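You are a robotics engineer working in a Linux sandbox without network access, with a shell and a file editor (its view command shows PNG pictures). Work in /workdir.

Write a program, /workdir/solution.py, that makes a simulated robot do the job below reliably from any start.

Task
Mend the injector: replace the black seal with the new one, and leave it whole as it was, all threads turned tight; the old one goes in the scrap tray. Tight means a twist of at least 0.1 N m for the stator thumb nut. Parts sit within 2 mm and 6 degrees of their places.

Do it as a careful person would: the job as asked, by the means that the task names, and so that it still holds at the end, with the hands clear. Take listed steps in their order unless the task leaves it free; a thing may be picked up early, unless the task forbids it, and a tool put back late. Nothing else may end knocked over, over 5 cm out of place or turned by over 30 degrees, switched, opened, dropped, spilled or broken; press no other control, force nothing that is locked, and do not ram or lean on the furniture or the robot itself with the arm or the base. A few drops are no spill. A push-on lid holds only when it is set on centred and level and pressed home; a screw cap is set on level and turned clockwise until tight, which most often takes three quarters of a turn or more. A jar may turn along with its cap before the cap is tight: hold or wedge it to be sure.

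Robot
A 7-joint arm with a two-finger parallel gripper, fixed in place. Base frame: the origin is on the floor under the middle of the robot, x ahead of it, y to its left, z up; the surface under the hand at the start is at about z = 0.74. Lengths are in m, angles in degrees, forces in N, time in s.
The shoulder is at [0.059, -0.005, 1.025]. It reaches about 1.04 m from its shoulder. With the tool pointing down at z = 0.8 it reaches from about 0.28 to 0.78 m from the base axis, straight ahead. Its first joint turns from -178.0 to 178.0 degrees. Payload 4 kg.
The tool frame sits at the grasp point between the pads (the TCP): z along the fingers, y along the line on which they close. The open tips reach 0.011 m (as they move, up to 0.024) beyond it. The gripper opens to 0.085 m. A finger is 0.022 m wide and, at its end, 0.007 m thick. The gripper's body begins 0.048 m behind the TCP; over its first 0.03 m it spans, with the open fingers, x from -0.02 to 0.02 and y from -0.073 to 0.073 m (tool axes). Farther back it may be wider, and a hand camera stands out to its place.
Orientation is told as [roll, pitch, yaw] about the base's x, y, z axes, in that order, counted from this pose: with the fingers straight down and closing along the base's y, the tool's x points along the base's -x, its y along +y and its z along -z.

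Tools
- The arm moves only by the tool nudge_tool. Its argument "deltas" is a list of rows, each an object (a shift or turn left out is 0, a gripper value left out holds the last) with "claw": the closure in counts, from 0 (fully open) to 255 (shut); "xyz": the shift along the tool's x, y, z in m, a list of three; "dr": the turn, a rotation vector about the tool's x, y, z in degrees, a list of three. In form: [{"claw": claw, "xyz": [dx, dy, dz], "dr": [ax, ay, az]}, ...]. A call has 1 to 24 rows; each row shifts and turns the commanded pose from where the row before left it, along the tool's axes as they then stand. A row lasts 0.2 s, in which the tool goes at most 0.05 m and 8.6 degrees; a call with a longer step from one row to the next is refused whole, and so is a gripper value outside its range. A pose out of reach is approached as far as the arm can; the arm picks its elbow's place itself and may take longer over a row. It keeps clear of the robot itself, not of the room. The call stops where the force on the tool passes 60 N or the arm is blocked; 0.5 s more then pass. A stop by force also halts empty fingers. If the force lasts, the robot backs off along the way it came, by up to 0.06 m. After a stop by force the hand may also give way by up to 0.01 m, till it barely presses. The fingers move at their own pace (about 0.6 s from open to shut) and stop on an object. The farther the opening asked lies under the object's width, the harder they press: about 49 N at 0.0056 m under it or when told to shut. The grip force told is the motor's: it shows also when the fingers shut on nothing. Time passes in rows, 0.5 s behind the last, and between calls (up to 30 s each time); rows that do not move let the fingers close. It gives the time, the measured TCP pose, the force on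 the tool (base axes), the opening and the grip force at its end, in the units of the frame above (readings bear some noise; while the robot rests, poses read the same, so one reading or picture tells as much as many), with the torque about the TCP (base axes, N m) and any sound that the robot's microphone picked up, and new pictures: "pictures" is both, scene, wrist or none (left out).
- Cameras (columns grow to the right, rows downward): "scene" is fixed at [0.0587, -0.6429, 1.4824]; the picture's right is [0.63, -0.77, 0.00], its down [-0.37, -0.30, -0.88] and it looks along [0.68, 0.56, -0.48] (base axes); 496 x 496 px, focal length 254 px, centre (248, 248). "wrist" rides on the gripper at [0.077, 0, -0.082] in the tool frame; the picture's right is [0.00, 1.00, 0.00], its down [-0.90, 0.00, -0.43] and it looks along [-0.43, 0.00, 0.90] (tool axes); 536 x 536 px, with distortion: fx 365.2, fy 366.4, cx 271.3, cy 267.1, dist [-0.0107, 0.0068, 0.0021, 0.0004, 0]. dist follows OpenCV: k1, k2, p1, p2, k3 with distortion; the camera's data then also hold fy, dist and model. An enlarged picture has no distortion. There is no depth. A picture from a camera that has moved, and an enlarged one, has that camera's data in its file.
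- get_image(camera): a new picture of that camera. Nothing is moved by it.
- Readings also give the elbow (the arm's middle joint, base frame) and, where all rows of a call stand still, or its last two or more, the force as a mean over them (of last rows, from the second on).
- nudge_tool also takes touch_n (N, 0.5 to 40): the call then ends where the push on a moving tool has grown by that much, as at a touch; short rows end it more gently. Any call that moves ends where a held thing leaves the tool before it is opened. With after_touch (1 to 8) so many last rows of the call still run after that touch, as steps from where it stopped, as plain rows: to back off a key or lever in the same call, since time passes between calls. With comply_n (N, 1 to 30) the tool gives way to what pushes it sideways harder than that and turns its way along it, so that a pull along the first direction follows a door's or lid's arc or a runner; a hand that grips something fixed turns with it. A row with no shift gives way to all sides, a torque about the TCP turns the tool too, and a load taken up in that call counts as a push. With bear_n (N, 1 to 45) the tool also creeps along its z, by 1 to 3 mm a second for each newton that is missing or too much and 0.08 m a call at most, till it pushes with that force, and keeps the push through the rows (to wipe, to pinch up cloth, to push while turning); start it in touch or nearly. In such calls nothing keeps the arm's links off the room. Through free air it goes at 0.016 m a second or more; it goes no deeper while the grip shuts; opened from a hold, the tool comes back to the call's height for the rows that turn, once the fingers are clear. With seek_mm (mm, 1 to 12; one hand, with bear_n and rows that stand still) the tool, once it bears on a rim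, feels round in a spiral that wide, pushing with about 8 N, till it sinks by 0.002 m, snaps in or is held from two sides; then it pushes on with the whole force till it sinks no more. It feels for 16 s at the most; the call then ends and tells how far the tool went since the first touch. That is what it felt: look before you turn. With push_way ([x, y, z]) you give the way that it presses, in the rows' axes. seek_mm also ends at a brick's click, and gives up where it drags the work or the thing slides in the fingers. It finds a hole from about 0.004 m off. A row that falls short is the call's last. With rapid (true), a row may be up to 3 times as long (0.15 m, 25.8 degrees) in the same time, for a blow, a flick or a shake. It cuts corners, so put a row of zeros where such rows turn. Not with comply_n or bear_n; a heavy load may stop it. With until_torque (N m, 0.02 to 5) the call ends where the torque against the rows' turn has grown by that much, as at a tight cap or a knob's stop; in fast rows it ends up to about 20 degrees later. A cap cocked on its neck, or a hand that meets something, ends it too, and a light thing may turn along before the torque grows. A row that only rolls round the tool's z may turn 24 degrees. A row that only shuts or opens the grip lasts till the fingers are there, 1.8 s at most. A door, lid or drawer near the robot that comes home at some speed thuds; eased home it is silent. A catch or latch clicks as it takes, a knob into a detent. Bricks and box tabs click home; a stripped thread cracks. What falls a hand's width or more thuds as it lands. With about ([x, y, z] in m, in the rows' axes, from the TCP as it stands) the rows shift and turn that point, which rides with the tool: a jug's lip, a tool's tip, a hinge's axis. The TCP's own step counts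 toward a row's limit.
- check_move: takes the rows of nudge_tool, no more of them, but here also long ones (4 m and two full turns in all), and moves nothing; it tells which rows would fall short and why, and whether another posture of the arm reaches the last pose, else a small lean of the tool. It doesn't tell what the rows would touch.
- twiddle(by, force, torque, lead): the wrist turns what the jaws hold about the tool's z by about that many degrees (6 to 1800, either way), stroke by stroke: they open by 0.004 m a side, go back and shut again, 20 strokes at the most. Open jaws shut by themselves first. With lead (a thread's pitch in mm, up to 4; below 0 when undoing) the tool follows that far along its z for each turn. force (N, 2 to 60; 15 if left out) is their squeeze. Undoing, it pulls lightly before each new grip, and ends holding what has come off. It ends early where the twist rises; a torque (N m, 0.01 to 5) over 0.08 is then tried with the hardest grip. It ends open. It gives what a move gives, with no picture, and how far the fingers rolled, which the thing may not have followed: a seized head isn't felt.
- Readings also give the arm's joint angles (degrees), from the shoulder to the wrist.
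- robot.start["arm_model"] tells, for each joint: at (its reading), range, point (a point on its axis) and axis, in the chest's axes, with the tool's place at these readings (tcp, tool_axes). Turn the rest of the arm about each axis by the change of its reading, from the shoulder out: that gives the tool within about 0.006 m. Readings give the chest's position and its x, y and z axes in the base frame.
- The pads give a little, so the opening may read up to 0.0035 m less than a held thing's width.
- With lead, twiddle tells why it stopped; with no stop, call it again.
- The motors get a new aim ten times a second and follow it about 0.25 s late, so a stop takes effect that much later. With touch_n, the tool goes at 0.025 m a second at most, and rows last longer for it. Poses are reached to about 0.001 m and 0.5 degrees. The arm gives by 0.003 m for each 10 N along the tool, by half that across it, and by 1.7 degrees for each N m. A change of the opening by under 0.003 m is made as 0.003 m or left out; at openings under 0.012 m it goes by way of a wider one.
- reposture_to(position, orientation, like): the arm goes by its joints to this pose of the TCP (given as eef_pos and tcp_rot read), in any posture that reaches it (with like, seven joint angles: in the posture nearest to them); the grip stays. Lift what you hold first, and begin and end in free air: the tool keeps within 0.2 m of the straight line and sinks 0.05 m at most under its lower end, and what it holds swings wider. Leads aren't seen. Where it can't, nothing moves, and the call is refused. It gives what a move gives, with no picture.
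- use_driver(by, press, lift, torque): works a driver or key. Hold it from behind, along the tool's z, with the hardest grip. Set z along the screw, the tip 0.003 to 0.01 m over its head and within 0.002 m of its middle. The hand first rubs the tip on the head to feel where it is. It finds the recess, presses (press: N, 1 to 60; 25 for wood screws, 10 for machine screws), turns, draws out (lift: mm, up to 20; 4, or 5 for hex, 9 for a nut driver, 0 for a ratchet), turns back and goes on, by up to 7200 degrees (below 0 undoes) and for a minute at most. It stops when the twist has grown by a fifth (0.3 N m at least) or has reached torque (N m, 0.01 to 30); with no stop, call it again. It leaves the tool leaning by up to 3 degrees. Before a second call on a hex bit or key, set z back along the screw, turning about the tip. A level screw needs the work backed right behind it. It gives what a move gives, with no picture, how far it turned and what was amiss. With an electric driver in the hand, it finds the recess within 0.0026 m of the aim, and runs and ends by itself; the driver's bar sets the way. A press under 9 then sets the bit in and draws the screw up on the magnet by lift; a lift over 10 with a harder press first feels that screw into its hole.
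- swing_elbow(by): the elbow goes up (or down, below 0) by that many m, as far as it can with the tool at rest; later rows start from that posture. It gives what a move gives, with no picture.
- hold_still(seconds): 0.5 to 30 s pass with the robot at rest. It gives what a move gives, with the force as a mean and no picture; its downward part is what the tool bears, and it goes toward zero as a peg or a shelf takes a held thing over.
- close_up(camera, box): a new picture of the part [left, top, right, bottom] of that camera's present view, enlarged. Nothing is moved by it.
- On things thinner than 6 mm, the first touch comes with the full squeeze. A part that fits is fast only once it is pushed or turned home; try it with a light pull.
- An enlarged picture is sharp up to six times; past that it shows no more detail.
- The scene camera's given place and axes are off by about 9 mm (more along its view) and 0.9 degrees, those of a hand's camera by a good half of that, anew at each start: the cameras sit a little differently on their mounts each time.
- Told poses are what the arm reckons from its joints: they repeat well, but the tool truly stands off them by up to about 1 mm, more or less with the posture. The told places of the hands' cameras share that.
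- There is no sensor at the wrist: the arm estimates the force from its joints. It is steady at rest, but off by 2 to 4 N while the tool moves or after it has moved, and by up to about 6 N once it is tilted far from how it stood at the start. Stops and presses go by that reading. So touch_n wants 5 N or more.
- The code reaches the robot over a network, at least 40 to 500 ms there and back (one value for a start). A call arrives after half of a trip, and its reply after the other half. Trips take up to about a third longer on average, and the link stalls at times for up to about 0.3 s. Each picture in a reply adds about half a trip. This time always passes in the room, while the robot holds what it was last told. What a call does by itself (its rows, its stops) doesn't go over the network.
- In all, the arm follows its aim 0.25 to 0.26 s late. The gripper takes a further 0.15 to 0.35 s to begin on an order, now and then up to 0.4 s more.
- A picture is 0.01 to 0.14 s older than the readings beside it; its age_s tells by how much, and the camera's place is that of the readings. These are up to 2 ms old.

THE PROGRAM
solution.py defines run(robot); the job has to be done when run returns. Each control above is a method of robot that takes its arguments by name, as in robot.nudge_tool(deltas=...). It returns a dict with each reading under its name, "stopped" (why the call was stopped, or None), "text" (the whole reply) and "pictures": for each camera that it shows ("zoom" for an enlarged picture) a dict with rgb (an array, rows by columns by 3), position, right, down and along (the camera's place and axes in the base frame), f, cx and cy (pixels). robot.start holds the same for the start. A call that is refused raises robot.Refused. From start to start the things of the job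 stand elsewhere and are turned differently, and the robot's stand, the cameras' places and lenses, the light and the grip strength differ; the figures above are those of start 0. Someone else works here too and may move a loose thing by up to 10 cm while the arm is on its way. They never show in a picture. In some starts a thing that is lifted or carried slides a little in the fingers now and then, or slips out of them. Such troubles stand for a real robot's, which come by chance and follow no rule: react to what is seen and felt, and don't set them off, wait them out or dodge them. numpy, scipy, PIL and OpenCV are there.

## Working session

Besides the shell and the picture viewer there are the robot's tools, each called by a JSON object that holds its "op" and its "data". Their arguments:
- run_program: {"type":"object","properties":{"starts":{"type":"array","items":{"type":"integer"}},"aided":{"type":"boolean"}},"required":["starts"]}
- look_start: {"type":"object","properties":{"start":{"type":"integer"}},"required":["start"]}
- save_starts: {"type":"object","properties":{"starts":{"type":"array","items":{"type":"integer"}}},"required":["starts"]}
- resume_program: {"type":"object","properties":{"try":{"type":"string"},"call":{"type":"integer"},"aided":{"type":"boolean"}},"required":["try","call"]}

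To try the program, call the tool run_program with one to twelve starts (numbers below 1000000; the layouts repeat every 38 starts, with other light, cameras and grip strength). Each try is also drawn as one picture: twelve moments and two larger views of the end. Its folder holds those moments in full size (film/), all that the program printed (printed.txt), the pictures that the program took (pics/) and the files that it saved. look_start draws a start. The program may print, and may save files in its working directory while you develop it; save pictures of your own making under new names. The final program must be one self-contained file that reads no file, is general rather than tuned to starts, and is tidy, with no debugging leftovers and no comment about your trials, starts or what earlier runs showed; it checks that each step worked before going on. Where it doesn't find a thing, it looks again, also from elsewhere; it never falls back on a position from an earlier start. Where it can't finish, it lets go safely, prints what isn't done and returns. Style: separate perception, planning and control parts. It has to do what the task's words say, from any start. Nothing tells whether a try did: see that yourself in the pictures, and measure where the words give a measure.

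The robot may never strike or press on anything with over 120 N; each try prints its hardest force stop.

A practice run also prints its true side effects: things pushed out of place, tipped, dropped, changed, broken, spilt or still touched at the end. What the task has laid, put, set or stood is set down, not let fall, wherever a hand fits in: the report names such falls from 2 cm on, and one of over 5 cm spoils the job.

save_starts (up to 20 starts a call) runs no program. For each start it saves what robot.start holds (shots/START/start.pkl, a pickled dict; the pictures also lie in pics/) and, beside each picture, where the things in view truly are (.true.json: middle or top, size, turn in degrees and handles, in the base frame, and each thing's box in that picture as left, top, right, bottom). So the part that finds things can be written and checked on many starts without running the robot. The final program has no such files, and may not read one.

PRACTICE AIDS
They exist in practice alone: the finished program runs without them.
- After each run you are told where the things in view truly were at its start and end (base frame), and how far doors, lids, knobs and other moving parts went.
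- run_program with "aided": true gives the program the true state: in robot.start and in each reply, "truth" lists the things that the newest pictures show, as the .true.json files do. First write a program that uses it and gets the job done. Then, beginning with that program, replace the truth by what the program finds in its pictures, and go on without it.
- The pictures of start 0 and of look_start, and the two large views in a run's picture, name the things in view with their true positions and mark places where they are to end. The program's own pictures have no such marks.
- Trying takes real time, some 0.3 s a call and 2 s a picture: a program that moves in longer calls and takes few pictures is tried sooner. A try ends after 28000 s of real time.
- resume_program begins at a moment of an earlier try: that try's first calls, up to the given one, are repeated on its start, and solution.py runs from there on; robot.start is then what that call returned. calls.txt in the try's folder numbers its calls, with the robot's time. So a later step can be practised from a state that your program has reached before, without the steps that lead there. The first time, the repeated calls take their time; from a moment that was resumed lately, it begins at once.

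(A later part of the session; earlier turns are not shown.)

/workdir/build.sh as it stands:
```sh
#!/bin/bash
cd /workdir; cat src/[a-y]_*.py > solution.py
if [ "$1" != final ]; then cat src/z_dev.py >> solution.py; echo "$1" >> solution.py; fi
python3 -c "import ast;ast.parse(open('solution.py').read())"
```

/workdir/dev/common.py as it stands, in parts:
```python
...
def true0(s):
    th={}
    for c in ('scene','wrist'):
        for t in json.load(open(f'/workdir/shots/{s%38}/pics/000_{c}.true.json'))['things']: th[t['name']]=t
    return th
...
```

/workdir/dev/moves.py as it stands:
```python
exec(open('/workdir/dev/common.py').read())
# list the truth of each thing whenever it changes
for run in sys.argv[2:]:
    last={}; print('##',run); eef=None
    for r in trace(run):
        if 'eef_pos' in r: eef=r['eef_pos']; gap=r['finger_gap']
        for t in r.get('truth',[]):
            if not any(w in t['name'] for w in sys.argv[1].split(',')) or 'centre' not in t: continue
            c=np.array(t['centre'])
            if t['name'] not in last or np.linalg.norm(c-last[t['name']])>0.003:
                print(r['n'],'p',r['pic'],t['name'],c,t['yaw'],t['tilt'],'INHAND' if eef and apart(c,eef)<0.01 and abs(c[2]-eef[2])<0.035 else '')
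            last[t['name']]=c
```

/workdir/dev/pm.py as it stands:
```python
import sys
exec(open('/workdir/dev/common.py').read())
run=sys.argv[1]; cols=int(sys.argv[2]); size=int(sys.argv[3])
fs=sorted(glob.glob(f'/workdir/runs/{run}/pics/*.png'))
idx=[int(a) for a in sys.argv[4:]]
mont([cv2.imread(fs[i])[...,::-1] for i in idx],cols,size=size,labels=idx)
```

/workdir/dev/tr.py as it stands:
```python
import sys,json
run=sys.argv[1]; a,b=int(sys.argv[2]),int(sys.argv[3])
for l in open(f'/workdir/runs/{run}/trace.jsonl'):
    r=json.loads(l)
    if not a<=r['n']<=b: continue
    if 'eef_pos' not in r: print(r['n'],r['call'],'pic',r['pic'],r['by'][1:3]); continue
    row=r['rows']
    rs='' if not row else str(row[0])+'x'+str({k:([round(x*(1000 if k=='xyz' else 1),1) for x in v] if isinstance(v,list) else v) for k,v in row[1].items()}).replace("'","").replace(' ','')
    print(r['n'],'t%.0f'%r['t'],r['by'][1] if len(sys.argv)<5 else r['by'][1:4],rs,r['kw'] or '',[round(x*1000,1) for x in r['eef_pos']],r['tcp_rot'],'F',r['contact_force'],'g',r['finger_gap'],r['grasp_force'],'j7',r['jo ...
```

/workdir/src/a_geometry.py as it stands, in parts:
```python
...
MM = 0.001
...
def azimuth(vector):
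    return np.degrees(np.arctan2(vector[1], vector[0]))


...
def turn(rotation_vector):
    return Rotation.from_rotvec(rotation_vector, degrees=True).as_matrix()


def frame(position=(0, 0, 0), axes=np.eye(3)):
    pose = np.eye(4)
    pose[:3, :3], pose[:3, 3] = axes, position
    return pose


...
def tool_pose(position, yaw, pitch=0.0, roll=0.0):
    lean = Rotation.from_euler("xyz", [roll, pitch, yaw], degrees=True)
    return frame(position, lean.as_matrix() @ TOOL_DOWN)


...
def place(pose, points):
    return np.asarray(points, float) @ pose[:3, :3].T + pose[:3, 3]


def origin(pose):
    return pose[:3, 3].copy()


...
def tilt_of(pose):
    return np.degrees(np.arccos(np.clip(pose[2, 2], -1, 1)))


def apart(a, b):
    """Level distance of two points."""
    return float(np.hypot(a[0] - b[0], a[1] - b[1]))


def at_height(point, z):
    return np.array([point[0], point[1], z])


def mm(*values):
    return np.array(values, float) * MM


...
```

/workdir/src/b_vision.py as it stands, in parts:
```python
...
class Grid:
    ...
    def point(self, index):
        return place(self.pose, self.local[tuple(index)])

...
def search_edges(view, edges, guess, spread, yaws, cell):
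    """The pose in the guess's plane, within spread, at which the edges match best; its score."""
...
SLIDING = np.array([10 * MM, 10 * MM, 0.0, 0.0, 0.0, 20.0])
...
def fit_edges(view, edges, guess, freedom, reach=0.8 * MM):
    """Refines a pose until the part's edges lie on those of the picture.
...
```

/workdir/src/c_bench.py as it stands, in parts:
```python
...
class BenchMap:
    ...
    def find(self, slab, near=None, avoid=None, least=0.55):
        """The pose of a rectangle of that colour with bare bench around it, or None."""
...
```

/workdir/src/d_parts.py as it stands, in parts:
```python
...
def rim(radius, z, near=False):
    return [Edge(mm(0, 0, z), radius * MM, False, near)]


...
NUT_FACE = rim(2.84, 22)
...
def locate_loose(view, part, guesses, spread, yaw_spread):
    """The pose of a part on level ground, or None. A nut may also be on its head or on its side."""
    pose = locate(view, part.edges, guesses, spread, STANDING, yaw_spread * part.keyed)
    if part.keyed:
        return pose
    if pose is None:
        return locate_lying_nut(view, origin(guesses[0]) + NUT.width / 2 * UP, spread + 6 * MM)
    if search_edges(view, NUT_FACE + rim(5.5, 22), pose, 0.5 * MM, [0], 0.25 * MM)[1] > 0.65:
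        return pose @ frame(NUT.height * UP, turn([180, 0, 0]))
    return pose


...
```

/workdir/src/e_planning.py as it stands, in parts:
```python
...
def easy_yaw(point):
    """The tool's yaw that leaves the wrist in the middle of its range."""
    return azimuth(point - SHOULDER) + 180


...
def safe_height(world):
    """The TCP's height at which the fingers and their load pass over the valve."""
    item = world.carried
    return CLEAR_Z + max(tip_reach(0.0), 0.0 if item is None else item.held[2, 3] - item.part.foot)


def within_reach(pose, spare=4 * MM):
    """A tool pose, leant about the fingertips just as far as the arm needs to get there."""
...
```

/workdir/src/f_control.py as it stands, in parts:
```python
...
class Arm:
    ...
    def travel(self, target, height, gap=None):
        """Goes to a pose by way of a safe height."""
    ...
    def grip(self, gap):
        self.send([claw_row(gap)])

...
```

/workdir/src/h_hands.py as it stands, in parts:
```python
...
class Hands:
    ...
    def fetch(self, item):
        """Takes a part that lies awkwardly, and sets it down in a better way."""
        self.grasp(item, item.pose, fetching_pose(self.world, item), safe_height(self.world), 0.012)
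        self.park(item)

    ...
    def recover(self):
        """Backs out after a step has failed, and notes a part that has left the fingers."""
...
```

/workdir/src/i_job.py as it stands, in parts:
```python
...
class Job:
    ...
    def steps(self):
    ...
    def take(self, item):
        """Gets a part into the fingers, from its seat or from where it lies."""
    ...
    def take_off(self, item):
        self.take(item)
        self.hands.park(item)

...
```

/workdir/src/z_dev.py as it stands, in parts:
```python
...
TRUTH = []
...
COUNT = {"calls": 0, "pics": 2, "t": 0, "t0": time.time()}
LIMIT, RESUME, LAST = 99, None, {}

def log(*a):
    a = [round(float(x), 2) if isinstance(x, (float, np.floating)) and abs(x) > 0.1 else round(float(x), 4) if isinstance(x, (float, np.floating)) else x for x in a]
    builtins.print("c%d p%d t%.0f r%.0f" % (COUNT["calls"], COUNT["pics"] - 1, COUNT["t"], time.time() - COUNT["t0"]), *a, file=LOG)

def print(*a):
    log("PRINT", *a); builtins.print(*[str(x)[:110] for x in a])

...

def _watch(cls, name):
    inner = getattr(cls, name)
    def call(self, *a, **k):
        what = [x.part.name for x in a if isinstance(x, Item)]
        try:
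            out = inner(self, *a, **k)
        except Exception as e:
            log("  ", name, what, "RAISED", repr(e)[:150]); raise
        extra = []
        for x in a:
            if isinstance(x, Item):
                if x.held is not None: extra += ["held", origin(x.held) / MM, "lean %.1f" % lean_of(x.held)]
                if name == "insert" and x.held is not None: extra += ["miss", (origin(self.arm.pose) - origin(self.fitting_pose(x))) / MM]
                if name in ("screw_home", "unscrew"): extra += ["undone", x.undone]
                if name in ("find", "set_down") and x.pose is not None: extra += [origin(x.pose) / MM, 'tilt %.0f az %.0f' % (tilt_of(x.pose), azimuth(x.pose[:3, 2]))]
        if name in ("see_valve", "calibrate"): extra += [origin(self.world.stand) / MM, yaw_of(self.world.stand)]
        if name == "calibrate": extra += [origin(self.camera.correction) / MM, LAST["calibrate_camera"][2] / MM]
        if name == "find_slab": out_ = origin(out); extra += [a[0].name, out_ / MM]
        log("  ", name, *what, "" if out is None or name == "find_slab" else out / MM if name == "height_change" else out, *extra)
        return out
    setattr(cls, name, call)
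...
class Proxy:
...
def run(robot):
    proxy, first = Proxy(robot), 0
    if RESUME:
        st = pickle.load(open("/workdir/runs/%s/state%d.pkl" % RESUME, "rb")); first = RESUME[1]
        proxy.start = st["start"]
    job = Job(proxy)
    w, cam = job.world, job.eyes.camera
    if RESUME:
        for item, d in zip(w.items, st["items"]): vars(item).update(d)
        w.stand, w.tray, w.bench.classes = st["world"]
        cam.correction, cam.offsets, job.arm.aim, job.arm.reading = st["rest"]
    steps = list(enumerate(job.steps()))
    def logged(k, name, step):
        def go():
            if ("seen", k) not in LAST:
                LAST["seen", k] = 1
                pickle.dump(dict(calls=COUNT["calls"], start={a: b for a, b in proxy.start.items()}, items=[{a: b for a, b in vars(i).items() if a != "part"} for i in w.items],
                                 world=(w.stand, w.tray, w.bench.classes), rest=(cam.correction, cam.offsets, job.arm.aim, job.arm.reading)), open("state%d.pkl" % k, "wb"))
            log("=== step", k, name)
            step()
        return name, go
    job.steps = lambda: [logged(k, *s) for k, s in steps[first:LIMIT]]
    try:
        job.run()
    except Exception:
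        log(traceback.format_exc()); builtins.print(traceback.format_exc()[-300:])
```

View /workdir/dev/a.png

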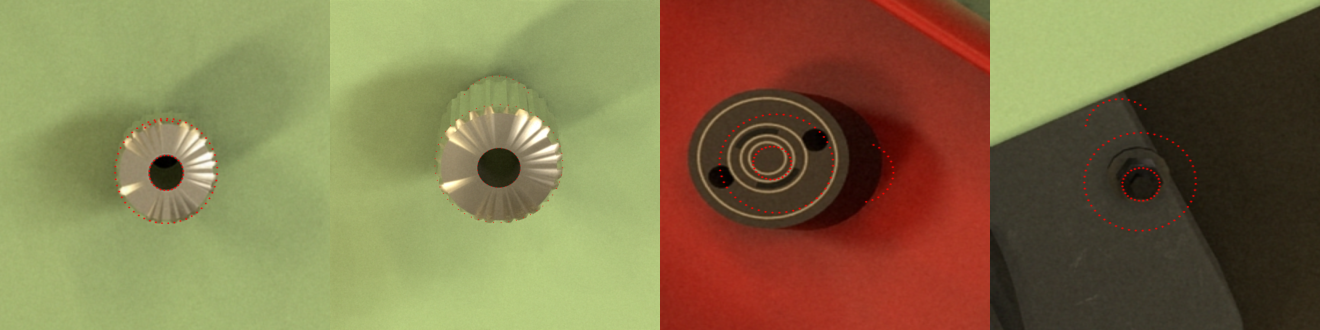

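```bash
cd /workdir && cat > dev/ed.py <<'EOF'
def edit(p,*pairs):
    p='/workdir/src/'+[f for f in __import__('os').listdir('/workdir/src') if f.startswith(p)][0]
    s=open(p).read()
    for a,b in pairs:
        if isinstance(a,tuple):
            i=s.index(a[0]); j=s.index(a[1],i) if a[1] else len(s); s=s[:i]+b+s[j:]
        else:
            assert s.count(a)==1,(p,a,s.count(a)); s=s.replace(a,b)
    open(p,'w').write(s)
EOF
python3 - <<'EOF'
exec(open('/workdir/dev/ed.py').read())
edit('d_',('''    if pose is None:
        return locate_lying_nut''','''    if pose is None or fit_edges(view, NUT_FACE, pose, SLIDING, 0.3 * MM).support[0] < 0.85:
        return locate_lying_nut'''),
("search_edges(view, NUT_FACE + rim(5.5, 22), pose, 0.5 * MM, [0], 0.25 * MM)[1] > 0.65","search_edges(view, rim(5.5, 22), pose, 0.5 * MM, [0], 0.25 * MM)[1] > 0.25"))
edit('z_',("    try:\n        job.run()","    if EXTRA: steps += [(20 + k, s) for k, s in enumerate(EXTRA(job))]\n    job.steps = lambda: [logged(k, *s) for k, s in steps if first <= k < LIMIT or k >= 20]\n    try:\n        job.run()"),
("    job.steps = lambda: [logged(k, *s) for k, s in steps[first:LIMIT]]\n",""),
("LIMIT, RESUME, LAST = 99, None, {}","LIMIT, RESUME, LAST, EXTRA = 19, None, {}, None"),
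("def _watch(cls, name):",'''_lying = locate_lying_nut
def locate_lying_nut(view, point, spread):
    pose = _lying(view, point, spread)
    if pose is not None:
        log("      lying", place(pose, mm(0, 0, 11)) / MM, azimuth(pose[:3, 2]), [(np.array(t["centre"]) / MM, t["yaw"], t["tilt"]) for t in TRUTH if "centre" in t and apart(t["centre"], origin(pose)) < 0.03])
        if LAST.get("flip"): pose = pose @ frame(mm(0, 0, 32), turn([180, 0, 0]))
    return pose

def drop(job, item, point, z, pitch, yaw=None):
    def go():
        job.take(item)
        job.arm.travel(within_reach(tool_pose(at_height(point(), z), easy_yaw(point()) + (yaw or 0), pitch)), safe_height(job.world))
        job.arm.grip(item.part.width + 0.015); job.hands.recover()
    return "drop", go

def _watch(cls, name):'''))
EOF
cat > dev/x1.py <<'EOF'
def EXTRA(job):
    w = job.world; nut = w.nuts[0]
    def flipped():
        LAST["flip"] = 1
        for _ in range(2):
            job.eyes.find(nut)
            if 45 < tilt_of(nut.pose) < 135: job.hands.fetch(nut)
        LAST["flip"] = 0
    S = lambda dx, dy: (lambda: place(w.stand, mm(dx, dy, 0)))
    return [drop(job, nut, lambda: nut.parked, 0.79, 45, 50), ("flip", flipped), drop(job, nut, lambda: nut.parked, 0.89, 0),
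            drop(job, nut, S(-21, 0), 0.895, 0), drop(job, nut, S(-24, 12), 0.895, 0), drop(job, nut, S(0, -42), 0.895, 0), ("park", lambda: job.take_off(nut))]
LIMIT = 2
EOF
./build.sh "$(cat dev/x1.py)"
```

```text
(no output)
```

{"op": "run_program", "data": {"starts": [3,12,20,31], "aided": true}}

```text
start 3: the program ran to its end; ended at 1077 s after 604 calls; force stops 0; side effects: none; picture: runs/014_start3/film.png
truly, at the start (base frame, m): valve stand middle [0.494, 0.333, 0.791], turned -88.0 degrees; new seal middle [0.26, 0.568, 0.759], turned -41.0 degrees; stator ring middle [0.494, 0.333, 0.811], turned -88.0 degrees; stator head middle [0.494, 0.333, 0.827], turned -88.0 degrees; stator thumb nut middle [0.493, 0.354, 0.846], turned -88.0 degrees; stator thumb nut middle [0.494, 0.312, 0.846], turned -88.0 degrees; scrap top [0.412, 0.502, 0.744], turned -37.0 degrees
truly, at the end (base frame, m): valve stand middle [0.493, 0.333, 0.791], turned -87.0 degrees; new seal middle [0.26, 0.568, 0.759], turned -41.0 degrees; stator ring middle [0.493, 0.333, 0.811], turned -87.0 degrees; stator head middle [0.493, 0.333, 0.827], turned -87.0 degrees; stator thumb nut middle [0.556, 0.187, 0.751], turned 179.0 degrees; stator thumb nut middle [0.494, 0.312, 0.846], turned -87.0 degrees; scrap top [0.412, 0.502, 0.744], turned -37.0 degrees
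Trouble: the fingers missed the thumb nut
Trouble: the thumb nut is not to be seen
Trouble: the thumb nut is not to be seen
Trouble: the arm does not get to its place
The injector is mended.

start 12: the program ran to its end; ended at 2080 s after 1202 calls; force stops 0; side effects: none; picture: runs/014_start12/film.png
truly, at the start (base frame, m): valve stand middle [0.625, 0.221, 0.791], turned -59.0 degrees; new seal middle [0.441, 0.548, 0.759], turned -35.0 degrees; stator ring middle [0.625, 0.221, 0.811], turned -59.0 degrees; stator head middle [0.625, 0.221, 0.827], turned -59.0 degrees; scrap top [0.565, 0.463, 0.744], turned -66.0 degrees
truly, at the end (base frame, m): valve stand middle [0.625, 0.221, 0.791], turned -59.0 degrees; new seal middle [0.441, 0.548, 0.759], turned -35.0 degrees; stator ring middle [0.625, 0.221, 0.811], turned -59.0 degrees; stator head middle [0.625, 0.221, 0.827], turned -59.0 degrees; stator thumb nut middle [0.584, 0.245, 0.77], turned 94.0 degrees; scrap top [0.565, 0.463, 0.744], turned -66.0 degrees; scrap tray middle [0.565, 0.463, 0.754], turned -66.0 degrees
Trouble: the thumb nut is not to be seen
Trouble: the thumb nut is not to be seen
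Trouble: the thumb nut is not to be seen
Trouble: the thumb nut is not to be seen
Trouble: the thumb nut is not to be seen
Trouble: the thumb nut is not to be seen
Trouble: the fingers met something on their way to the thumb nut
Trouble: the thumb nut is not to be seen
Trouble: the fingers met something on their way to the thumb nut
Trouble: the fingers missed the thumb nut
Trouble: the fingers met something on their way to the thumb nut
Trouble: the fingers met something on their way to the thumb nut
Not done: drop; drop; park

start 20: the program ran to its end; ended at 600 s after 265 calls; force stops 0; side effects: none; picture: runs/014_start20/film.png
truly, at the start (base frame, m): valve stand middle [0.633, 0.388, 0.791], turned -41.0 degrees; new seal middle [0.338, 0.653, 0.759], turned -61.0 degrees; stator ring middle [0.633, 0.388, 0.811], turned -41.0 degrees; stator head middle [0.633, 0.388, 0.827], turned -41.0 degrees; stator thumb nut middle [0.617, 0.401, 0.846], turned -41.0 degrees; stator thumb nut middle [0.648, 0.374, 0.846], turned -41.0 degrees; scrap top [0.413, 0.5, 0.744], turned 160.0 degrees
truly, at the end (base frame, m): valve stand middle [0.633, 0.388, 0.791], turned -41.0 degrees; stator ring middle [0.633, 0.388, 0.811], turned -41.0 degrees; stator head middle [0.633, 0.387, 0.827], turned -41.0 degrees; stator thumb nut middle [0.59, 0.459, 0.748], turned -166.0 degrees; scrap top [0.413, 0.5, 0.744], turned 160.0 degrees; scrap tray middle [0.413, 0.5, 0.754], turned 160.0 degrees
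Trouble: the fingers met something on their way to the thumb nut
Trouble: the fingers met something on their way to the thumb nut
Trouble: the fingers met something on their way to the thumb nut
Trouble: the fingers met something on their way to the thumb nut
Trouble: the fingers met something on their way to the thumb nut
Trouble: the fingers met something on their way to the thumb nut
Not done: drop; park

start 31: the program ran to its end; ended at 859 s after 454 calls; force stops 0; side effects: none; picture: runs/014_start31/film.png
truly, at the start (base frame, m): valve stand middle [0.54, 0.262, 0.791], turned -24.0 degrees; stator ring middle [0.54, 0.262, 0.811], turned -24.0 degrees; stator head middle [0.54, 0.262, 0.827], turned -24.0 degrees; scrap top [0.461, 0.434, 0.744], turned -74.0 degrees
truly, at the end (base frame, m): valve stand middle [0.54, 0.262, 0.791], turned -24.0 degrees; stator ring middle [0.54, 0.262, 0.811], turned -24.0 degrees; stator head middle [0.54, 0.262, 0.827], turned -24.0 degrees; stator thumb nut middle [0.593, 0.11, 0.751], turned 35.0 degrees; stator thumb nut middle [0.559, 0.253, 0.846], turned -24.0 degrees; scrap top [0.459, 0.435, 0.744], turned -75.0 degrees
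Trouble: the fingers met something on their way to the thumb nut
The injector is mended.
```

```bash
cd /workdir; cat > dev/lg.sh <<'EOF'
#!/bin/bash
# compact log: lg.sh run [from-step] [max lines]
awk -v s="${2:-0}" '/=== step/{on=($7>=s)} on' /workdir/runs/$1/log.txt | grep -v "see_at .* NONE\|ground_is True\|  see_held call ok\|locate_stand see_valve ok\|RAISED\|draw_up .* True\| recover" | sed -E 's/ r[0-9]+ +/ /; s/ +/ /g; s/\[ /[/g; s/ \]/]/g; s/thumb nut/nut/; s/array//g' | cut -c1-150 | head -${3:-200}
EOF
chmod +x dev/lg.sh; dev/lg.sh 014_start31 20; python3 dev/moves.py nut 014_start31 | head -0
```

```text
c48 p11 t156 === step 20 drop
c51 p12 t159 see_loose see_closely ok 0.77 [1. 0.46 0.8] d [0.77 0.15 -0.72] yaw -0.0 tilt 0.0
c51 p12 t159 find nut [592.1 106.1 739.28] tilt 0 az 0
c54 p13 t165 see_loose pick_up ok 0.75 [1. 0.29 0.17] d [-0.04 -0.08 1.06] yaw -0.0 tilt 0.0
c64 p14 t178 see_held draw_up ok 0.48 [0.97 0.37 1.] d [-0.22 0.07 -1.63] yaw -0.0 tilt 1.3
c64 p14 t178 see_held nut True held [-0.16 -0.08 27.39] lean 1.4
c64 p14 t178 pick_up nut held [-0.16 -0.08 27.39] lean 1.4
c69 p14 t196 === step 21 flip
c71 p15 t199 see_loose see_closely NONE 0.006 [0. 0. 0.] d [25.96 -8.17 0.] yaw 0.0 tilt 0.0
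c75 p17 t204 lying [563.4 29.42 748.5] -78.0 [(([563., 29., 748.]), 13.0, 90)]
c77 p18 t209 see_loose see_closely NONE 0.25 [0.25 0.14 0.] d [3.16 2.7 0.01] yaw 0.0 tilt 0.0
c77 p18 t209 lying [563.73 29.43 748.5] -78.0 [(([563., 29., 748.]), 13.0, 90)]
c77 p18 t209 find nut [568.1 8.89 748.5] tilt 90 az 102
c87 p18 t230 see_held nut False held [15.45 -0.22 17.95] lean 89.8
c91 p19 t239 see_held nut False held [15.45 -0.22 17.95] lean 89.8
c96 p19 t246 set_down nut [587.71 117.74 740.] tilt 0 az -0
c96 p19 t246 fetch nut 
c99 p20 t249 see_loose see_closely NONE 0.3 [0.51 0.3 0.02] d [2.3 1.27 0.18] yaw 0.0 tilt 0.0
c99 p20 t249 lying [578.27 116.7 748.5] 12.0 [(([578., 116., 748.]), 103.0, 90)]
c101 p21 t252 see_loose see_closely NONE 0.29 [0.35 0.24 0.] d [-1.01 -3.8 -0.05] yaw 0.0 tilt 0.0
c101 p21 t252 lying [578.61 115.64 748.5] 12.0 [(([578., 116., 748.]), 103.0, 90)]
c101 p21 t252 find nut [599.15 120. 748.5] tilt 90 az -168
c114 p21 t275 see_held nut False held [2.26 0.5 32.71] lean 29.8
c118 p22 t285 see_held nut False held [2.26 0.5 32.71] lean 29.8
c123 p22 t293 set_down nut [587.86 109.4 740.] tilt 0 az -0
c123 p22 t293 fetch nut 
c123 p22 t293 === step 22 drop
c126 p23 t297 see_loose see_closely ok 0.77 [1. 0.3 0.75] d [-0.19 -0.53 -0.56] yaw -0.0 tilt 0.0
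c128 p24 t299 see_loose see_closely ok 0.77 [1. 0.1 0.] d [-0.04 0.02 -0.15] yaw 0.0 tilt 0.0
c128 p24 t299 find nut [587.89 109.98 761.29] tilt 180 az -90
c138 p24 t318 see_held nut False held [6.34 -0.08 11.93] lean 119.7
c142 p25 t328 see_held nut False held [6.34 -0.08 11.93] lean 119.7
c148 p25 t337 set_down nut [589.25 109.3 740.] tilt 0 az -0
c148 p25 t337 fetch nut 
c151 p26 t341 see_loose see_closely NONE 0.28 [0.53 0.21 0.62] d [-3.62 -5.71 -0.14] yaw -0.0 tilt 0.0
c151 p26 t341 lying [589.94 110.34 748.5] -168.0 [(([590., 110., 748.]), 102.0, 90)]
c153 p27 t344 see_loose see_closely NONE 0.37 [0.55 0.3 0.] d [-8.05 1.58 0.13] yaw 0.0 tilt 0.0
c153 p27 t344 lying [590.28 109.63 748.5] -168.0 [(([590., 110., 748.]), 102.0, 90)]
c153 p27 t344 find nut [601.04 111.91 748.5] tilt 90 az -168
c165 p27 t366 see_held nut False held [2.61 0.21 31.92] lean 30.0
c169 p28 t376 see_held nut False held [2.61 0.21 31.92] lean 30.0
c174 p28 t383 set_down nut [589.76 109.1 740.] tilt 0 az -0
c174 p28 t383 fetch nut 
c177 p29 t387 see_loose see_closely ok 0.81 [1. 0.5 0.67] d [0.2 -0.35 -0.57] yaw -0.0 tilt 0.0
c177 p29 t387 find nut [589.49 109.4 739.43] tilt 0 az 0
c180 p30 t392 see_loose pick_up ok 0.78 [1. 0.4 0.51] d [-0.26 0.14 1.66] yaw -0.0 tilt 0.0
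c197 p31 t412 see_held draw_up ok 0.53 [0.98 0.29 1.] d [-0.37 0.28 0.53] yaw -0.0 tilt 0.2
c197 p31 t412 see_held nut True held [0.4 -0.32 25.08] lean 0.2
c197 p31 t412 pick_up nut held [0.4 -0.32 25.08] lean 0.2
c202 p31 t418 === step 23 drop
c204 p32 t420 see_loose see_closely ok 0.8 [1. 0.53 0.6] d [1.12 -0.16 -0.67] yaw -0.0 tilt 0.0
c204 p32 t420 find nut [589.31 109.01 739.33] tilt 0 az 0
c207 p33 t425 see_loose pick_up ok 0.77 [1. 0.34 0.5] d [-0.25 -0.11 1.52] yaw -0.0 tilt 0.0
c219 p34 t440 see_held draw_up ok 0.55 [0.98 0.27 1.] d [-0.5 -0.26 0.65] yaw 0.0 tilt 0.1
c219 p34 t440 see_held nut True held [0.1 -0.27 25.2] lean 0.6
c219 p34 t440 pick_up nut held [0.1 -0.27 25.2] lean 0.6
c224 p34 t448 === step 24 drop
c226 p35 t448 sits see_on_valve ok 0.99 [1.] d [-0.68 -0.4 2.91] yaw -0.0 tilt 0.5
c226 p35 t448 sits nut True
c226 p35 t448 find nut [519.93 270.23 740.] tilt 0 az -0
c228 p36 t450 see_valve [540.27 261.98 802.46] -24.01
c241 p37 t471 see_held draw_up ok 0.63 [1. 0.34 1.] d [1.21 0.43 -0.19] yaw -0.0 tilt 0.6
c241 p37 t471 see_held nut True held [-0.36 0.07 25.14] lean 0.4
c241 p37 t471 unscrew nut held [-0.36 0.07 25.14] lean 0.4 undone 2320.0
c246 p37 t481 === step 25 drop
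c248 p38 t482 sits see_on_valve NONE 0.23 [0.15] d [-1.63 1.11 0.74] yaw -0.0 tilt 0.7
c248 p38 t482 sits nut False
c249 p39 t482 see_on_valve find NONE 0.29 [0.71 0.07 0.07] d [4.92 4.42 -0.03] yaw -0.0 tilt 1.3
c291 p77 t570 lying [544.84 393.24 748.5] -126.0 [(([546., 392., 748.]), -39.0, 90)]
c293 p78 t575 see_loose see_closely NONE 0.38 [0.52 0.24 0.] d [-4.21 -6.92 -0.18] yaw 0.0 tilt 0.0
c293 p78 t575 lying [544.97 392.38 748.5] -126.0 [(([546., 392., 748.]), -39.0, 90)]
c293 p78 t575 find nut [551.44 401.28 748.5] tilt 90 az -126
c297 p78 t586 PRINT Trouble: the fingers met something on their way to the nut
c299 p78 t593 === step 25 drop
c301 p79 t595 see_loose see_closely NONE 0.41 [0.68 0.24 0.] d [-4.7 -6.3 -0.08] yaw 0.0 tilt 0.0
c301 p79 t595 lying [546.16 391.18 748.5] -126.0 [(([546., 392., 748.]), -39.0, 90)]
c301 p79 t595 find nut [552.63 400.08 748.5] tilt 90 az -126
c311 p79 t614 see_held nut False held [15.64 -0.49 19.28] lean 89.7
c315 p80 t625 see_held nut False held [15.64 -0.49 19.28] lean 89.7
c320 p80 t633 set_down nut [591.17 106.46 740.] tilt 0 az 0
c320 p80 t633 fetch nut 
c323 p81 t636 see_loose see_closely NONE 0.32 [0.48 0.14 0.57] d [-0.65 7.02 0.3] yaw -0.0 tilt 0.0
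c323 p81 t636 lying [590.82 108.9 748.5] -168.0 [(([592., 106., 748.]), -78.0, 90)]
c325 p82 t640 see_loose see_closely NONE 0.4 [0.61 0.26 0.] d [-7.85 -1.2 -0.03] yaw 0.0 tilt 0.0
c325 p82 t640 lying [591.16 105.74 748.5] -168.0 [(([592., 106., 748.]), -78.0, 90)]
c325 p82 t640 find nut [601.92 108.03 748.5] tilt 90 az -168
c333 p82 t659 see_held nut False held [2.72 0.28 32.01] lean 29.9
c337 p83 t669 see_held nut False held [2.72 0.28 32.01] lean 29.9
c342 p83 t677 set_down nut [588.11 111.15 740.] tilt 0 az -0
c342 p83 t677 fetch nut 
c345 p84 t681 see_loose see_closely ok 0.78 [1. 0.47 0.5] d [1.05 -0.15 -0.84] yaw -0.0 tilt 0.0
c345 p84 t681 find nut [587.06 111.08 739.16] tilt 0 az 0
c348 p85 t686 see_loose pick_up ok 0.77 [1. 0.24 0.5] d [-0.24 -0.25 1.36] yaw -0.0 tilt 0.0
c360 p86 t702 see_held draw_up ok 0.56 [0.97 0.24 1.] d [-0.96 -0.92 1.22] yaw 0.0 tilt 0.3
c360 p86 t702 see_held nut True held [0.97 -0.2 24.97] lean 0.3
c360 p86 t702 pick_up nut held [0.97 -0.2 24.97] lean 0.3
c365 p86 t709 === step 26 park
c367 p87 t710 sits see_on_valve NONE 0.22 [0.2] d [-1.85 2.88 0.83] yaw -0.0 tilt 0.7
c367 p87 t710 sits nut False
c368 p88 t710 see_on_valve find NONE 0.3 [0.85 0.08 0.09] d [4.46 3.2 -2.19] yaw -0.0 tilt 1.7
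c372 p90 t714 lying [507.49 180.95 748.5] 66.0 [(([508., 181., 748.]), -22.0, 90)]
c374 p91 t719 see_loose see_closely NONE 0.32 [0.37 0.16 0.] d [-0.62 8.54 0.03] yaw 0.0 tilt 0.0
c374 p91 t719 lying [508.26 180.94 748.5] 66.0 [(([508., 181., 748.]), -22.0, 90)]
c374 p91 t719 find nut [503.79 170.89 748.5] tilt 90 az 66
c387 p91 t744 see_held nut False held [16.5 -0.42 18.27] lean 90.1
c391 p92 t754 see_held nut False held [16.5 -0.42 18.27] lean 90.1
c396 p92 t762 set_down nut [592.13 105.36 740.] tilt 0 az 0
c396 p92 t762 fetch nut 
c399 p93 t765 see_loose see_closely NONE 0.27 [0.3 0.23 0.] d [3.67 -4.17 0.06] yaw -0.0 tilt 0.0
c399 p93 t765 lying [592.82 104.3 748.5] -168.0 [(([593., 105., 748.]), 102.0, 90)]
c401 p94 t768 see_loose see_closely NONE 0.34 [0.54 0.26 0.] d [-8.62 4.27 0.01] yaw 0.0 tilt 0.0
c401 p94 t768 lying [592.81 104.99 748.5] -168.0 [(([593., 105., 748.]), 102.0, 90)]
c401 p94 t768 find nut [603.57 107.27 748.5] tilt 90 az -168
c407 p94 t784 see_held nut False held [2.65 -0.4 31.99] lean 29.8
c411 p95 t794 see_held nut False held [2.65 -0.4 31.99] lean 29.8
c416 p95 t802 set_down nut [591.89 109.83 740.] tilt 0 az -0
c416 p95 t802 fetch nut 
c419 p96 t806 see_loose see_closely ok 0.78 [1. 0.48 0.] d [0.49 0.62 -0.59] yaw -0.0 tilt 0.0
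c419 p96 t806 find nut [591.54 109.12 739.41] tilt 0 az 0
c422 p97 t811 see_loose pick_up ok 0.74 [1. 0.3 0.49] d [-0.18 0.05 1.99] yaw -0.0 tilt 0.0
c440 p98 t832 see_held draw_up ok 0.52 [0.98 0.33 1.] d [0.01 -0.18 -0.18] yaw -0.0 tilt 0.1
c440 p98 t832 see_held nut True held [-0.72 -0.26 26.36] lean 0.4
c440 p98 t832 pick_up nut held [-0.72 -0.26 26.36] lean 0.4
c445 p100 t840 see_held set_down ok 0.54 [1. 0.35 0.98] d [-0.08 -0.02 -0.01] yaw -0.0 tilt 0.0
c445 p100 t840 see_held nut True held [-0.64 -0.27 26.37] lean 0.4
c450 p100 t848 set_down nut [592.58 109.88 740.] tilt 0 az -0
c454 p100 t858 PRINT The injector is mended.Traceback (most recent call last):
  File "/workdir/dev/moves.py", line 11, in <module>
    print(r['n'],'p',r['pic'],t['name'],c,t['yaw'],t['tilt'],'INHAND' if eef and apart(c,eef)<0.01 and abs(c[2]-eef[2])<0.035 else '')
    ~~~~~^^^^^^^^^^^^^^^^^^^^^^^^^^^^^^^^^^^^^^^^^^^^^^^^^^^^^^^^^^^^^^^^^^^^^^^^^^^^^^^^^^^^^^^^^^^^^^^^^^^^^^^^^^^^^^^^^^^^^^^^^^^^^
BrokenPipeError: [Errno 32] Broken pipe
```

```bash
cd /workdir && python3 dev/tr.py 014_start31 294 297 | cut -c1-230; echo; dev/lg.sh 014_start20 24 | grep -v "see_loose\|see_held" | tail -22 | head -12;  python3 dev/tr.py 014_start20 228 240 | cut -c1-230; python3 dev/moves.py nut 014_start20 | tail -3; echo; dev/lg.sh 014_start3 20 | grep "step\|PRINT\|find nut\|sits\|on_valve" 
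```

```text
294 t578 move 5x{xyz:[4.9,0.4,3.7],dr:[1.1,-5.0,-2.7],claw:162}  [543.3, 387.7, 896.4] [-0.1, -0.1, -126.1] F [-1.2, -1.3, 0.3] g 0.0307 0.0 j7 -3.3  
295 t583 move 6x{xyz:[0.0,0.0,17.7],dr:[0.0,-0.0,0.0]} {'touch_n': 12} [542.8, 388.6, 789.9] [0.0, -0.2, -126.2] F [0.2, -1.5, 1.1] g 0.0307 0.1 j7 -6.7  
296 t584 move 1x{xyz:[-0.4,-0.3,-0.6],dr:[0.0,-0.0,0.0]}  [542.4, 388.2, 790.2] [0.0, -0.2, -126.2] F [0.4, -0.7, 1.4] g 0.0307 0.0 j7 -6.8  
297 t586 move 7x{xyz:[0.1,0.0,3.5],dr:[0.0,0.0,0.0]} {'touch_n': 9} [543.1, 388.5, 785.5] [-0.1, -0.2, -126.2] F [1.7, 0.0, 1.4] g 0.0307 0.0 j7 -6.6 stopped in row 5: the force on the tool changed by as much as was aske 

c216 p42 t462 PRINT Trouble: the fingers met something on their way to the nut
c218 p42 t469 === step 25 drop
c220 p43 t472 lying [589.67 458.53 748.5] -78.0 [(([590., 459., 748.]), -166.0, 90)]
c220 p43 t472 find nut [587.38 469.29 748.5] tilt 90 az -78
c224 p43 t485 PRINT Trouble: the fingers met something on their way to the nut
c226 p43 t492 === step 25 drop
c228 p44 t496 lying [589.33 458.52 748.5] -78.0 [(([590., 459., 748.]), -166.0, 90)]
c228 p44 t496 find nut [587.05 469.28 748.5] tilt 90 az -78
c233 p44 t511 PRINT Trouble: the fingers met something on their way to the nut
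c235 p44 t518 === step 25 drop
c237 p45 t521 lying [590.04 458.51 748.5] -78.0 [(([590., 459., 748.]), -166.0, 90)]
c237 p45 t521 find nut [587.76 469.27 748.5] tilt 90 az -78
228 close_up pic 44 ['see_loose', 'see_closely']
229 t502 move 14x{xyz:[1.9,0.3,1.4],dr:[2.4,-1.8,-5.3],claw:162}  [590.7, 452.6, 896.7] [-0.4, 0.4, -56.9] F [-0.1, 0.1, 0.8] g 0.0316 0.1 j7 78.6  
230 t507 move 6x{xyz:[-0.0,0.0,17.7],dr:[-0.0,-0.0,-0.0]} {'touch_n': 12} [589.7, 452.9, 789.9] [-0.4, 0.4, -57.0] F [-0.1, 1.3, 1.6] g 0.0316 0.1 j7 76.1  
231 t508 move 1x{xyz:[0.1,0.6,-0.6],dr:[0.0,0.0,0.0]}  [589.6, 453.9, 791.0] [-0.4, 0.5, -57.0] F [-0.2, -0.1, 0.6] g 0.0316 0.0 j7 76.2  
232 t509 move 1x{xyz:[-0.4,0.3,0.1],dr:[-0.2,-0.3,0.1]}  [590.4, 453.7, 790.7] [0.0, 0.1, -57.0] F [-1.0, 0.2, 1.5] g 0.0316 0.0 j7 75.9  
233 t511 move 7x{xyz:[0.1,-0.1,3.5],dr:[0.0,0.0,-0.0]} {'touch_n': 9} [592.6, 455.2, 784.8] [1.0, -0.1, -57.1] F [-1.2, -0.3, 1.6] g 0.0316 0.0 j7 75.4 stopped in row 6: the force on the tool changed by as much as was aske 
234 t512 recover  {'seconds': 1} [592.6, 455.2, 785.0] [1.0, 0.0, -57.1] F [-1.0, 0.0, 1.2] g 0.0316 0.0 j7 75.4  
235 t518 move 12x{xyz:[0.0,0.2,-9.3],dr:[0.0,0.0,-0.0]} {'touch_n': 15} [593.3, 455.5, 896.3] [1.0, 0.0, -57.1] F [-1.0, 1.0, -0.7] g 0.0316 0.1 j7 78.0  
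236 t521 move 14x{xyz:[-0.0,-2.5,-0.5],dr:[-0.0,1.7,5.9],claw:162}  [564.6, 436.0, 902.6] [-0.1, 24.8, -138.9] F [-0.4, 0.0, -0.2] g 0.0316 0.1 j7 -2.9  
237 close_up pic 45 ['see_loose', 'see_closely']
238 t526 move 14x{xyz:[2.0,0.3,1.4],dr:[2.4,-1.8,-5.3],claw:162}  [591.8, 454.2, 895.3] [-0.2, 0.2, -57.6] F [-1.0, -0.4, 0.8] g 0.0316 0.0 j7 78.1  
239 t532 move 6x{xyz:[-0.0,0.0,17.7],dr:[0.0,0.0,0.0]} {'touch_n': 12} [592.1, 454.0, 789.8] [-0.3, 0.2, -57.8] F [0.3, 0.9, 1.4] g 0.0316 0.1 j7 75.8  
240 t532 move 1x{xyz:[0.1,-0.6,-0.7],dr:[-0.0,0.0,0.0]}  [591.1, 454.3, 790.7] [-0.2, 0.2, -57.7] F [0.3, 1.2, 1.0] g 0.0316 0.0 j7 75.6  
249 p 46 stator thumb nut [0.649 0.374 0.846] -41.0 0 
257 p 47 stator thumb nut [0.59  0.459 0.748] -166.0 90 
257 p 47 stator thumb nut [0.649 0.374 0.846] -41.0 0 

c50 p11 t156 === step 20 drop
c53 p12 t159 find nut [568.33 185.08 739.25] tilt 0 az 0
c75 p14 t196 === step 21 flip
c79 p16 t202 find nut [572.97 149.72 748.5] tilt 90 az 132
c83 p16 t215 PRINT Trouble: the fingers missed the nut
c86 p16 t224 === step 21 flip
c153 p71 t325 PRINT Trouble: the nut is not to be seen
c155 p71 t333 === step 21 flip
c194 p101 t402 find nut [487.52 179.76 748.5] tilt 90 az 144
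c214 p104 t440 find nut [586.03 172.93 748.5] tilt 90 az -162
c231 p105 t476 === step 22 drop
c300 p166 t607 PRINT Trouble: the nut is not to be seen
c302 p166 t620 === step 22 drop
c306 p168 t625 find nut [578.1 166.86 761.09] tilt 180 az -90
c332 p171 t669 find nut [606.39 75.29 748.5] tilt 90 az -168
c361 p173 t714 find nut [554.19 180.53 739.17] tilt 0 az 0
c386 p175 t744 === step 23 drop
c388 p176 t745 find nut [553.31 182.38 738.96] tilt 0 az 0
c403 p178 t767 === step 24 drop
c405 p179 t768 sits see_on_valve ok 0.99 [1.] d [-0.21 -0.93 3.96] yaw 0.0 tilt 0.8
c405 p179 t768 sits nut False
c406 p180 t768 see_on_valve find ok 0.63 [1. 0.61 0.53] d [-0.21 -0.42 4.52] yaw -0.0 tilt 0.4
c406 p180 t768 find nut [491.69 352.61 838.51] tilt 0 az 145
c418 p181 t782 === step 25 drop
c420 p182 t784 sits see_on_valve NONE 0.26 [0.13] d [-2.74 -1.27 0.46] yaw -0.0 tilt 0.3
c420 p182 t784 sits nut False
c421 p183 t784 see_on_valve find NONE 0.33 [0.86 0.12 0.11] d [-1.37 4.15 -2.66] yaw 0.0 tilt 1.3
c447 p206 t833 find nut [619.42 520.13 748.5] tilt 90 az 42
c474 p209 t882 find nut [567.52 183.86 748.5] tilt 90 az -156
c499 p211 t924 find nut [554.42 180.94 738.98] tilt 0 az 0
c518 p213 t949 === step 26 park
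c520 p214 t950 sits see_on_valve NONE 0.26 [0.2] d [-2.48 -1.06 -0.34] yaw 0.0 tilt 0.2
c520 p214 t950 sits nut False
c521 p215 t950 see_on_valve find ok 0.31 [0.93 0.12 0.14] d [-0.87 4.42 -1.44] yaw 0.0 tilt 1.0
c521 p215 t950 find nut [496.5 353.47 832.55] tilt 1 az -155
c533 p215 t963 PRINT Trouble: the arm does not get to its place
c536 p215 t969 === step 26 park
c538 p216 t970 sits see_on_valve NONE 0.28 [0.17] d [-2.85 -1.19 0.25] yaw -0.0 tilt 0.3
c538 p216 t970 sits nut False
c539 p217 t970 see_on_valve find NONE 0.31 [0.86 0.09 0.22] d [-1.83 3.39 -4.72] yaw -0.0 tilt 1.4
c549 p224 t986 find nut [449.14 328.54 757.16] tilt 0 az 0
c577 p230 t1034 find nut [550.84 184.93 738.93] tilt 0 az 0
c604 p234 t1077 PRINT The injector is mended.
```

```bash
cd /workdir && dev/lg.sh 014_start12 20 400| grep "step\|PRINT\|find nut\|sits\|on_valve" | cut -c1-120 | head -40; python3 dev/moves.py nut 014_start12 014_start3 | awk '!s[$7$8$9]++' | cut -c1-90 | grep -v INHAND
```

```text
c51 p11 t160 === step 20 drop
c54 p12 t163 find nut [499.89 308.66 739.34] tilt 0 az 0
c71 p14 t196 === step 21 flip
c105 p43 t250 find nut [512.88 259.07 761.03] tilt 180 az -90
c192 p124 t375 PRINT Trouble: the nut is not to be seen
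c194 p124 t410 === step 21 flip
c227 p152 t471 find nut [513.22 259. 760.88] tilt 180 az -90
c313 p232 t615 PRINT Trouble: the nut is not to be seen
c315 p232 t647 === step 21 flip
c317 p233 t649 find nut [513.25 258.59 760.64] tilt 180 az -90
c349 p260 t705 find nut [512.97 258.71 761.09] tilt 180 az -90
c349 p260 t705 === step 22 drop
c434 p339 t832 PRINT Trouble: the nut is not to be seen
c436 p339 t860 === step 22 drop
c468 p366 t914 find nut [512.98 259.27 760.95] tilt 180 az -90
c553 p422 t1042 PRINT Trouble: the nut is not to be seen
c555 p422 t1056 === step 22 drop
c619 p477 t1159 PRINT Trouble: the nut is not to be seen
c621 p477 t1169 === step 22 drop
c687 p533 t1266 PRINT Trouble: the nut is not to be seen
c689 p533 t1274 === step 22 drop
c693 p535 t1280 find nut [597.06 69.08 761.04] tilt 180 az -90
c716 p538 t1321 find nut [501.14 316.72 748.5] tilt 90 az -144
c738 p540 t1361 find nut [500.13 311.54 739.17] tilt 0 az 0
c758 p542 t1385 === step 23 drop
c813 p591 t1468 find nut [579.12 344.94 748.5] tilt 90 az -150
c837 p594 t1507 find nut [607.73 70.39 748.5] tilt 90 az -174
c855 p596 t1542 find nut [595.37 69.54 739.39] tilt 0 az 0
c873 p598 t1566 === step 24 drop
c875 p599 t1567 sits see_on_valve NONE 0.57 [0.46] d [-2.51 -1.34 1.66] yaw -0.0 tilt 1.2
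c875 p599 t1567 sits nut False
c876 p600 t1567 see_on_valve find NONE 0.4 [0.68 0.31 0.25] d [-0.9 1.52 8.72] yaw -0.0 tilt 0.8
c909 p629 t1614 find nut [572.29 242.52 748.5] tilt 90 az 6
c912 p629 t1626 PRINT Trouble: the fingers met something on their way to the nut
c914 p629 t1632 === step 24 drop
c1028 p719 t1795 PRINT Trouble: the nut is not to be seen
c1030 p719 t1806 === step 24 drop
c1032 p720 t1809 find nut [593.89 246.39 748.5] tilt 90 az -174
c1037 p720 t1824 PRINT Trouble: the fingers met something on their way to the nut
c1039 p720 t1830 === step 24 drop
## 014_start12
3 p 2 stator thumb nut [0.615 0.239 0.846] -59.0 0 
3 p 2 stator thumb nut [0.636 0.203 0.846] -59.0 0 
54 p 12 stator thumb nut [0.5   0.309 0.751] 45.0 0 
73 p 15 stator thumb nut [0.513 0.259 0.751] -113.0 180 
493 p 368 stator thumb nut [0.596 0.069 0.751] -135.0 180 
714 p 537 stator thumb nut [0.492 0.31  0.748] 126.0 90 
738 p 540 stator thumb nut [0.5   0.311 0.751] 58.0 0 
760 p 543 stator thumb nut [0.569 0.34  0.748] 118.0 90 
835 p 593 stator thumb nut [0.596 0.07  0.748] 98.0 90 
855 p 596 stator thumb nut [0.595 0.07  0.751] 31.0 0 
875 p 599 stator thumb nut [0.584 0.245 0.77 ] 95.0 90 
3 p 2 stator thumb nut [0.493 0.354 0.846] -88.0 0 
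3 p 2 stator thumb nut [0.494 0.312 0.846] -88.0 0 
53 p 12 stator thumb nut [0.569 0.186 0.751] -15.0 0 
77 p 15 stator thumb nut [0.559 0.165 0.748] 42.0 90 
88 p 17 stator thumb nut [0.473 0.193 0.748] 52.0 90 
212 p 103 stator thumb nut [0.569 0.165 0.748] 108.0 90 
234 p 106 stator thumb nut [0.578 0.168 0.751] 40.0 180 
330 p 170 stator thumb nut [0.596 0.074 0.748] 99.0 90 
361 p 173 stator thumb nut [0.555 0.182 0.751] 178.0 0 
388 p 176 stator thumb nut [0.554 0.183 0.751] 178.0 0 
405 p 179 stator thumb nut [0.492 0.354 0.85 ] -163.0 0 
420 p 182 stator thumb nut [0.627 0.529 0.748] 130.0 90 
472 p 208 stator thumb nut [0.558 0.181 0.748] -70.0 90 
499 p 211 stator thumb nut [0.556 0.182 0.751] -47.0 0 
520 p 214 stator thumb nut [0.45  0.33  0.773] -27.0 0 
577 p 230 stator thumb nut [0.552 0.186 0.751] 176.0 0 
```

```bash
cd /workdir && python3 dev/pm.py 014_start12 4 380 15 43 44 599 && cp dev/a.png dev/b.png && python3 dev/pm.py 014_start3 4 380 16 17 18 214 && python3 -c "
import cv2,numpy as np
cv2.imwrite('dev/a.png',np.vstack([cv2.imread('dev/b.png'),cv2.imread('dev/a.png')]))"; grep "p15 \|p4[34] " runs/014_start12/log.txt | cut -c1-150;  grep "p1[5-9] " runs/014_start3/log.txt | cut -c1-170; python3 -c "
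exec(open('/workdir/dev/common.py').read())
for k,t in true0(3).items(): print(k,{a:b for a,b in t.items() if a in('size','centre','top')})"
```

```text
c73 p15 t199 r537       see_loose see_closely NONE 0.0448 [0.   0.06 0.  ] d [35.24  3.82  0.  ] yaw 0.0 tilt 0.0
c105 p43 t250 r693       see_loose see_closely ok 0.77 [1.   0.09 0.  ] d [-0.74 -0.76 -0.98] yaw 0.0 tilt 0.0
c105 p43 t250 r693    find thumb nut  [512.88 259.07 761.03] tilt 180 az -90
c107 p44 t251 r697       see_loose see_closely NONE 0.78 [0.21 0.4  0.  ] d [ 0.24 -0.83 -0.08] yaw 0.0 tilt 0.0
c77 p15 t199 r528       see_loose see_closely NONE 0.25 [0.58 0.48 0.01] d [33.79  7.48  0.35] yaw 0.0 tilt 0.0
c77 p15 t199 r530       lying [561.17 166.24 748.5 ] -48.0 [(array([559., 165., 748.]), 42.0, 90)]
c79 p16 t202 r535       see_loose see_closely NONE 0.28 [0.46 0.42 0.  ] d [-2.82  0.64  0.1 ] yaw 0.0 tilt 0.0
c79 p16 t202 r536       lying [558.91 165.32 748.5 ] -48.0 [(array([559., 165., 748.]), 42.0, 90)]
c79 p16 t202 r536    find thumb nut  [572.97 149.72 748.5 ] tilt 90 az 132
c83 p16 t215 r557    fetch ['thumb nut'] RAISED Trouble('the fingers missed the thumb nut')
c83 p16 t215 r557 PRINT Trouble: the fingers missed the thumb nut
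c86 p16 t224 r571    recover 
c86 p16 t224 r571 === step 21 flip
c88 p17 t227 r579       see_loose see_closely NONE 0.0154 [0.02 0.   0.  ] d [ -6.19 -23.8   -0.01] yaw 0.0 tilt 0.0
c92 p19 t232 r591       see_at find NONE 0.23 [0.39 0.26 0.41] d [-7.39 -0.82  0.1 ] yaw 0.0 tilt 0.0
valve stand {'centre': [0.494, 0.333, 0.791], 'size': [0.13, 0.1, 0.103]}
new seal {'centre': [0.26, 0.568, 0.759], 'size': [0.025, 0.025, 0.009]}
stator ring {'centre': [0.494, 0.333, 0.811], 'size': [0.055, 0.055, 0.018]}
stator head {'centre': [0.494, 0.333, 0.827], 'size': [0.055, 0.055, 0.02]}
stator thumb nut {'centre': [0.494, 0.312, 0.846], 'size': [0.017, 0.017, 0.022]}
scrap {'top': [0.412, 0.502, 0.744], 'size': [0.104, 0.084]}
```

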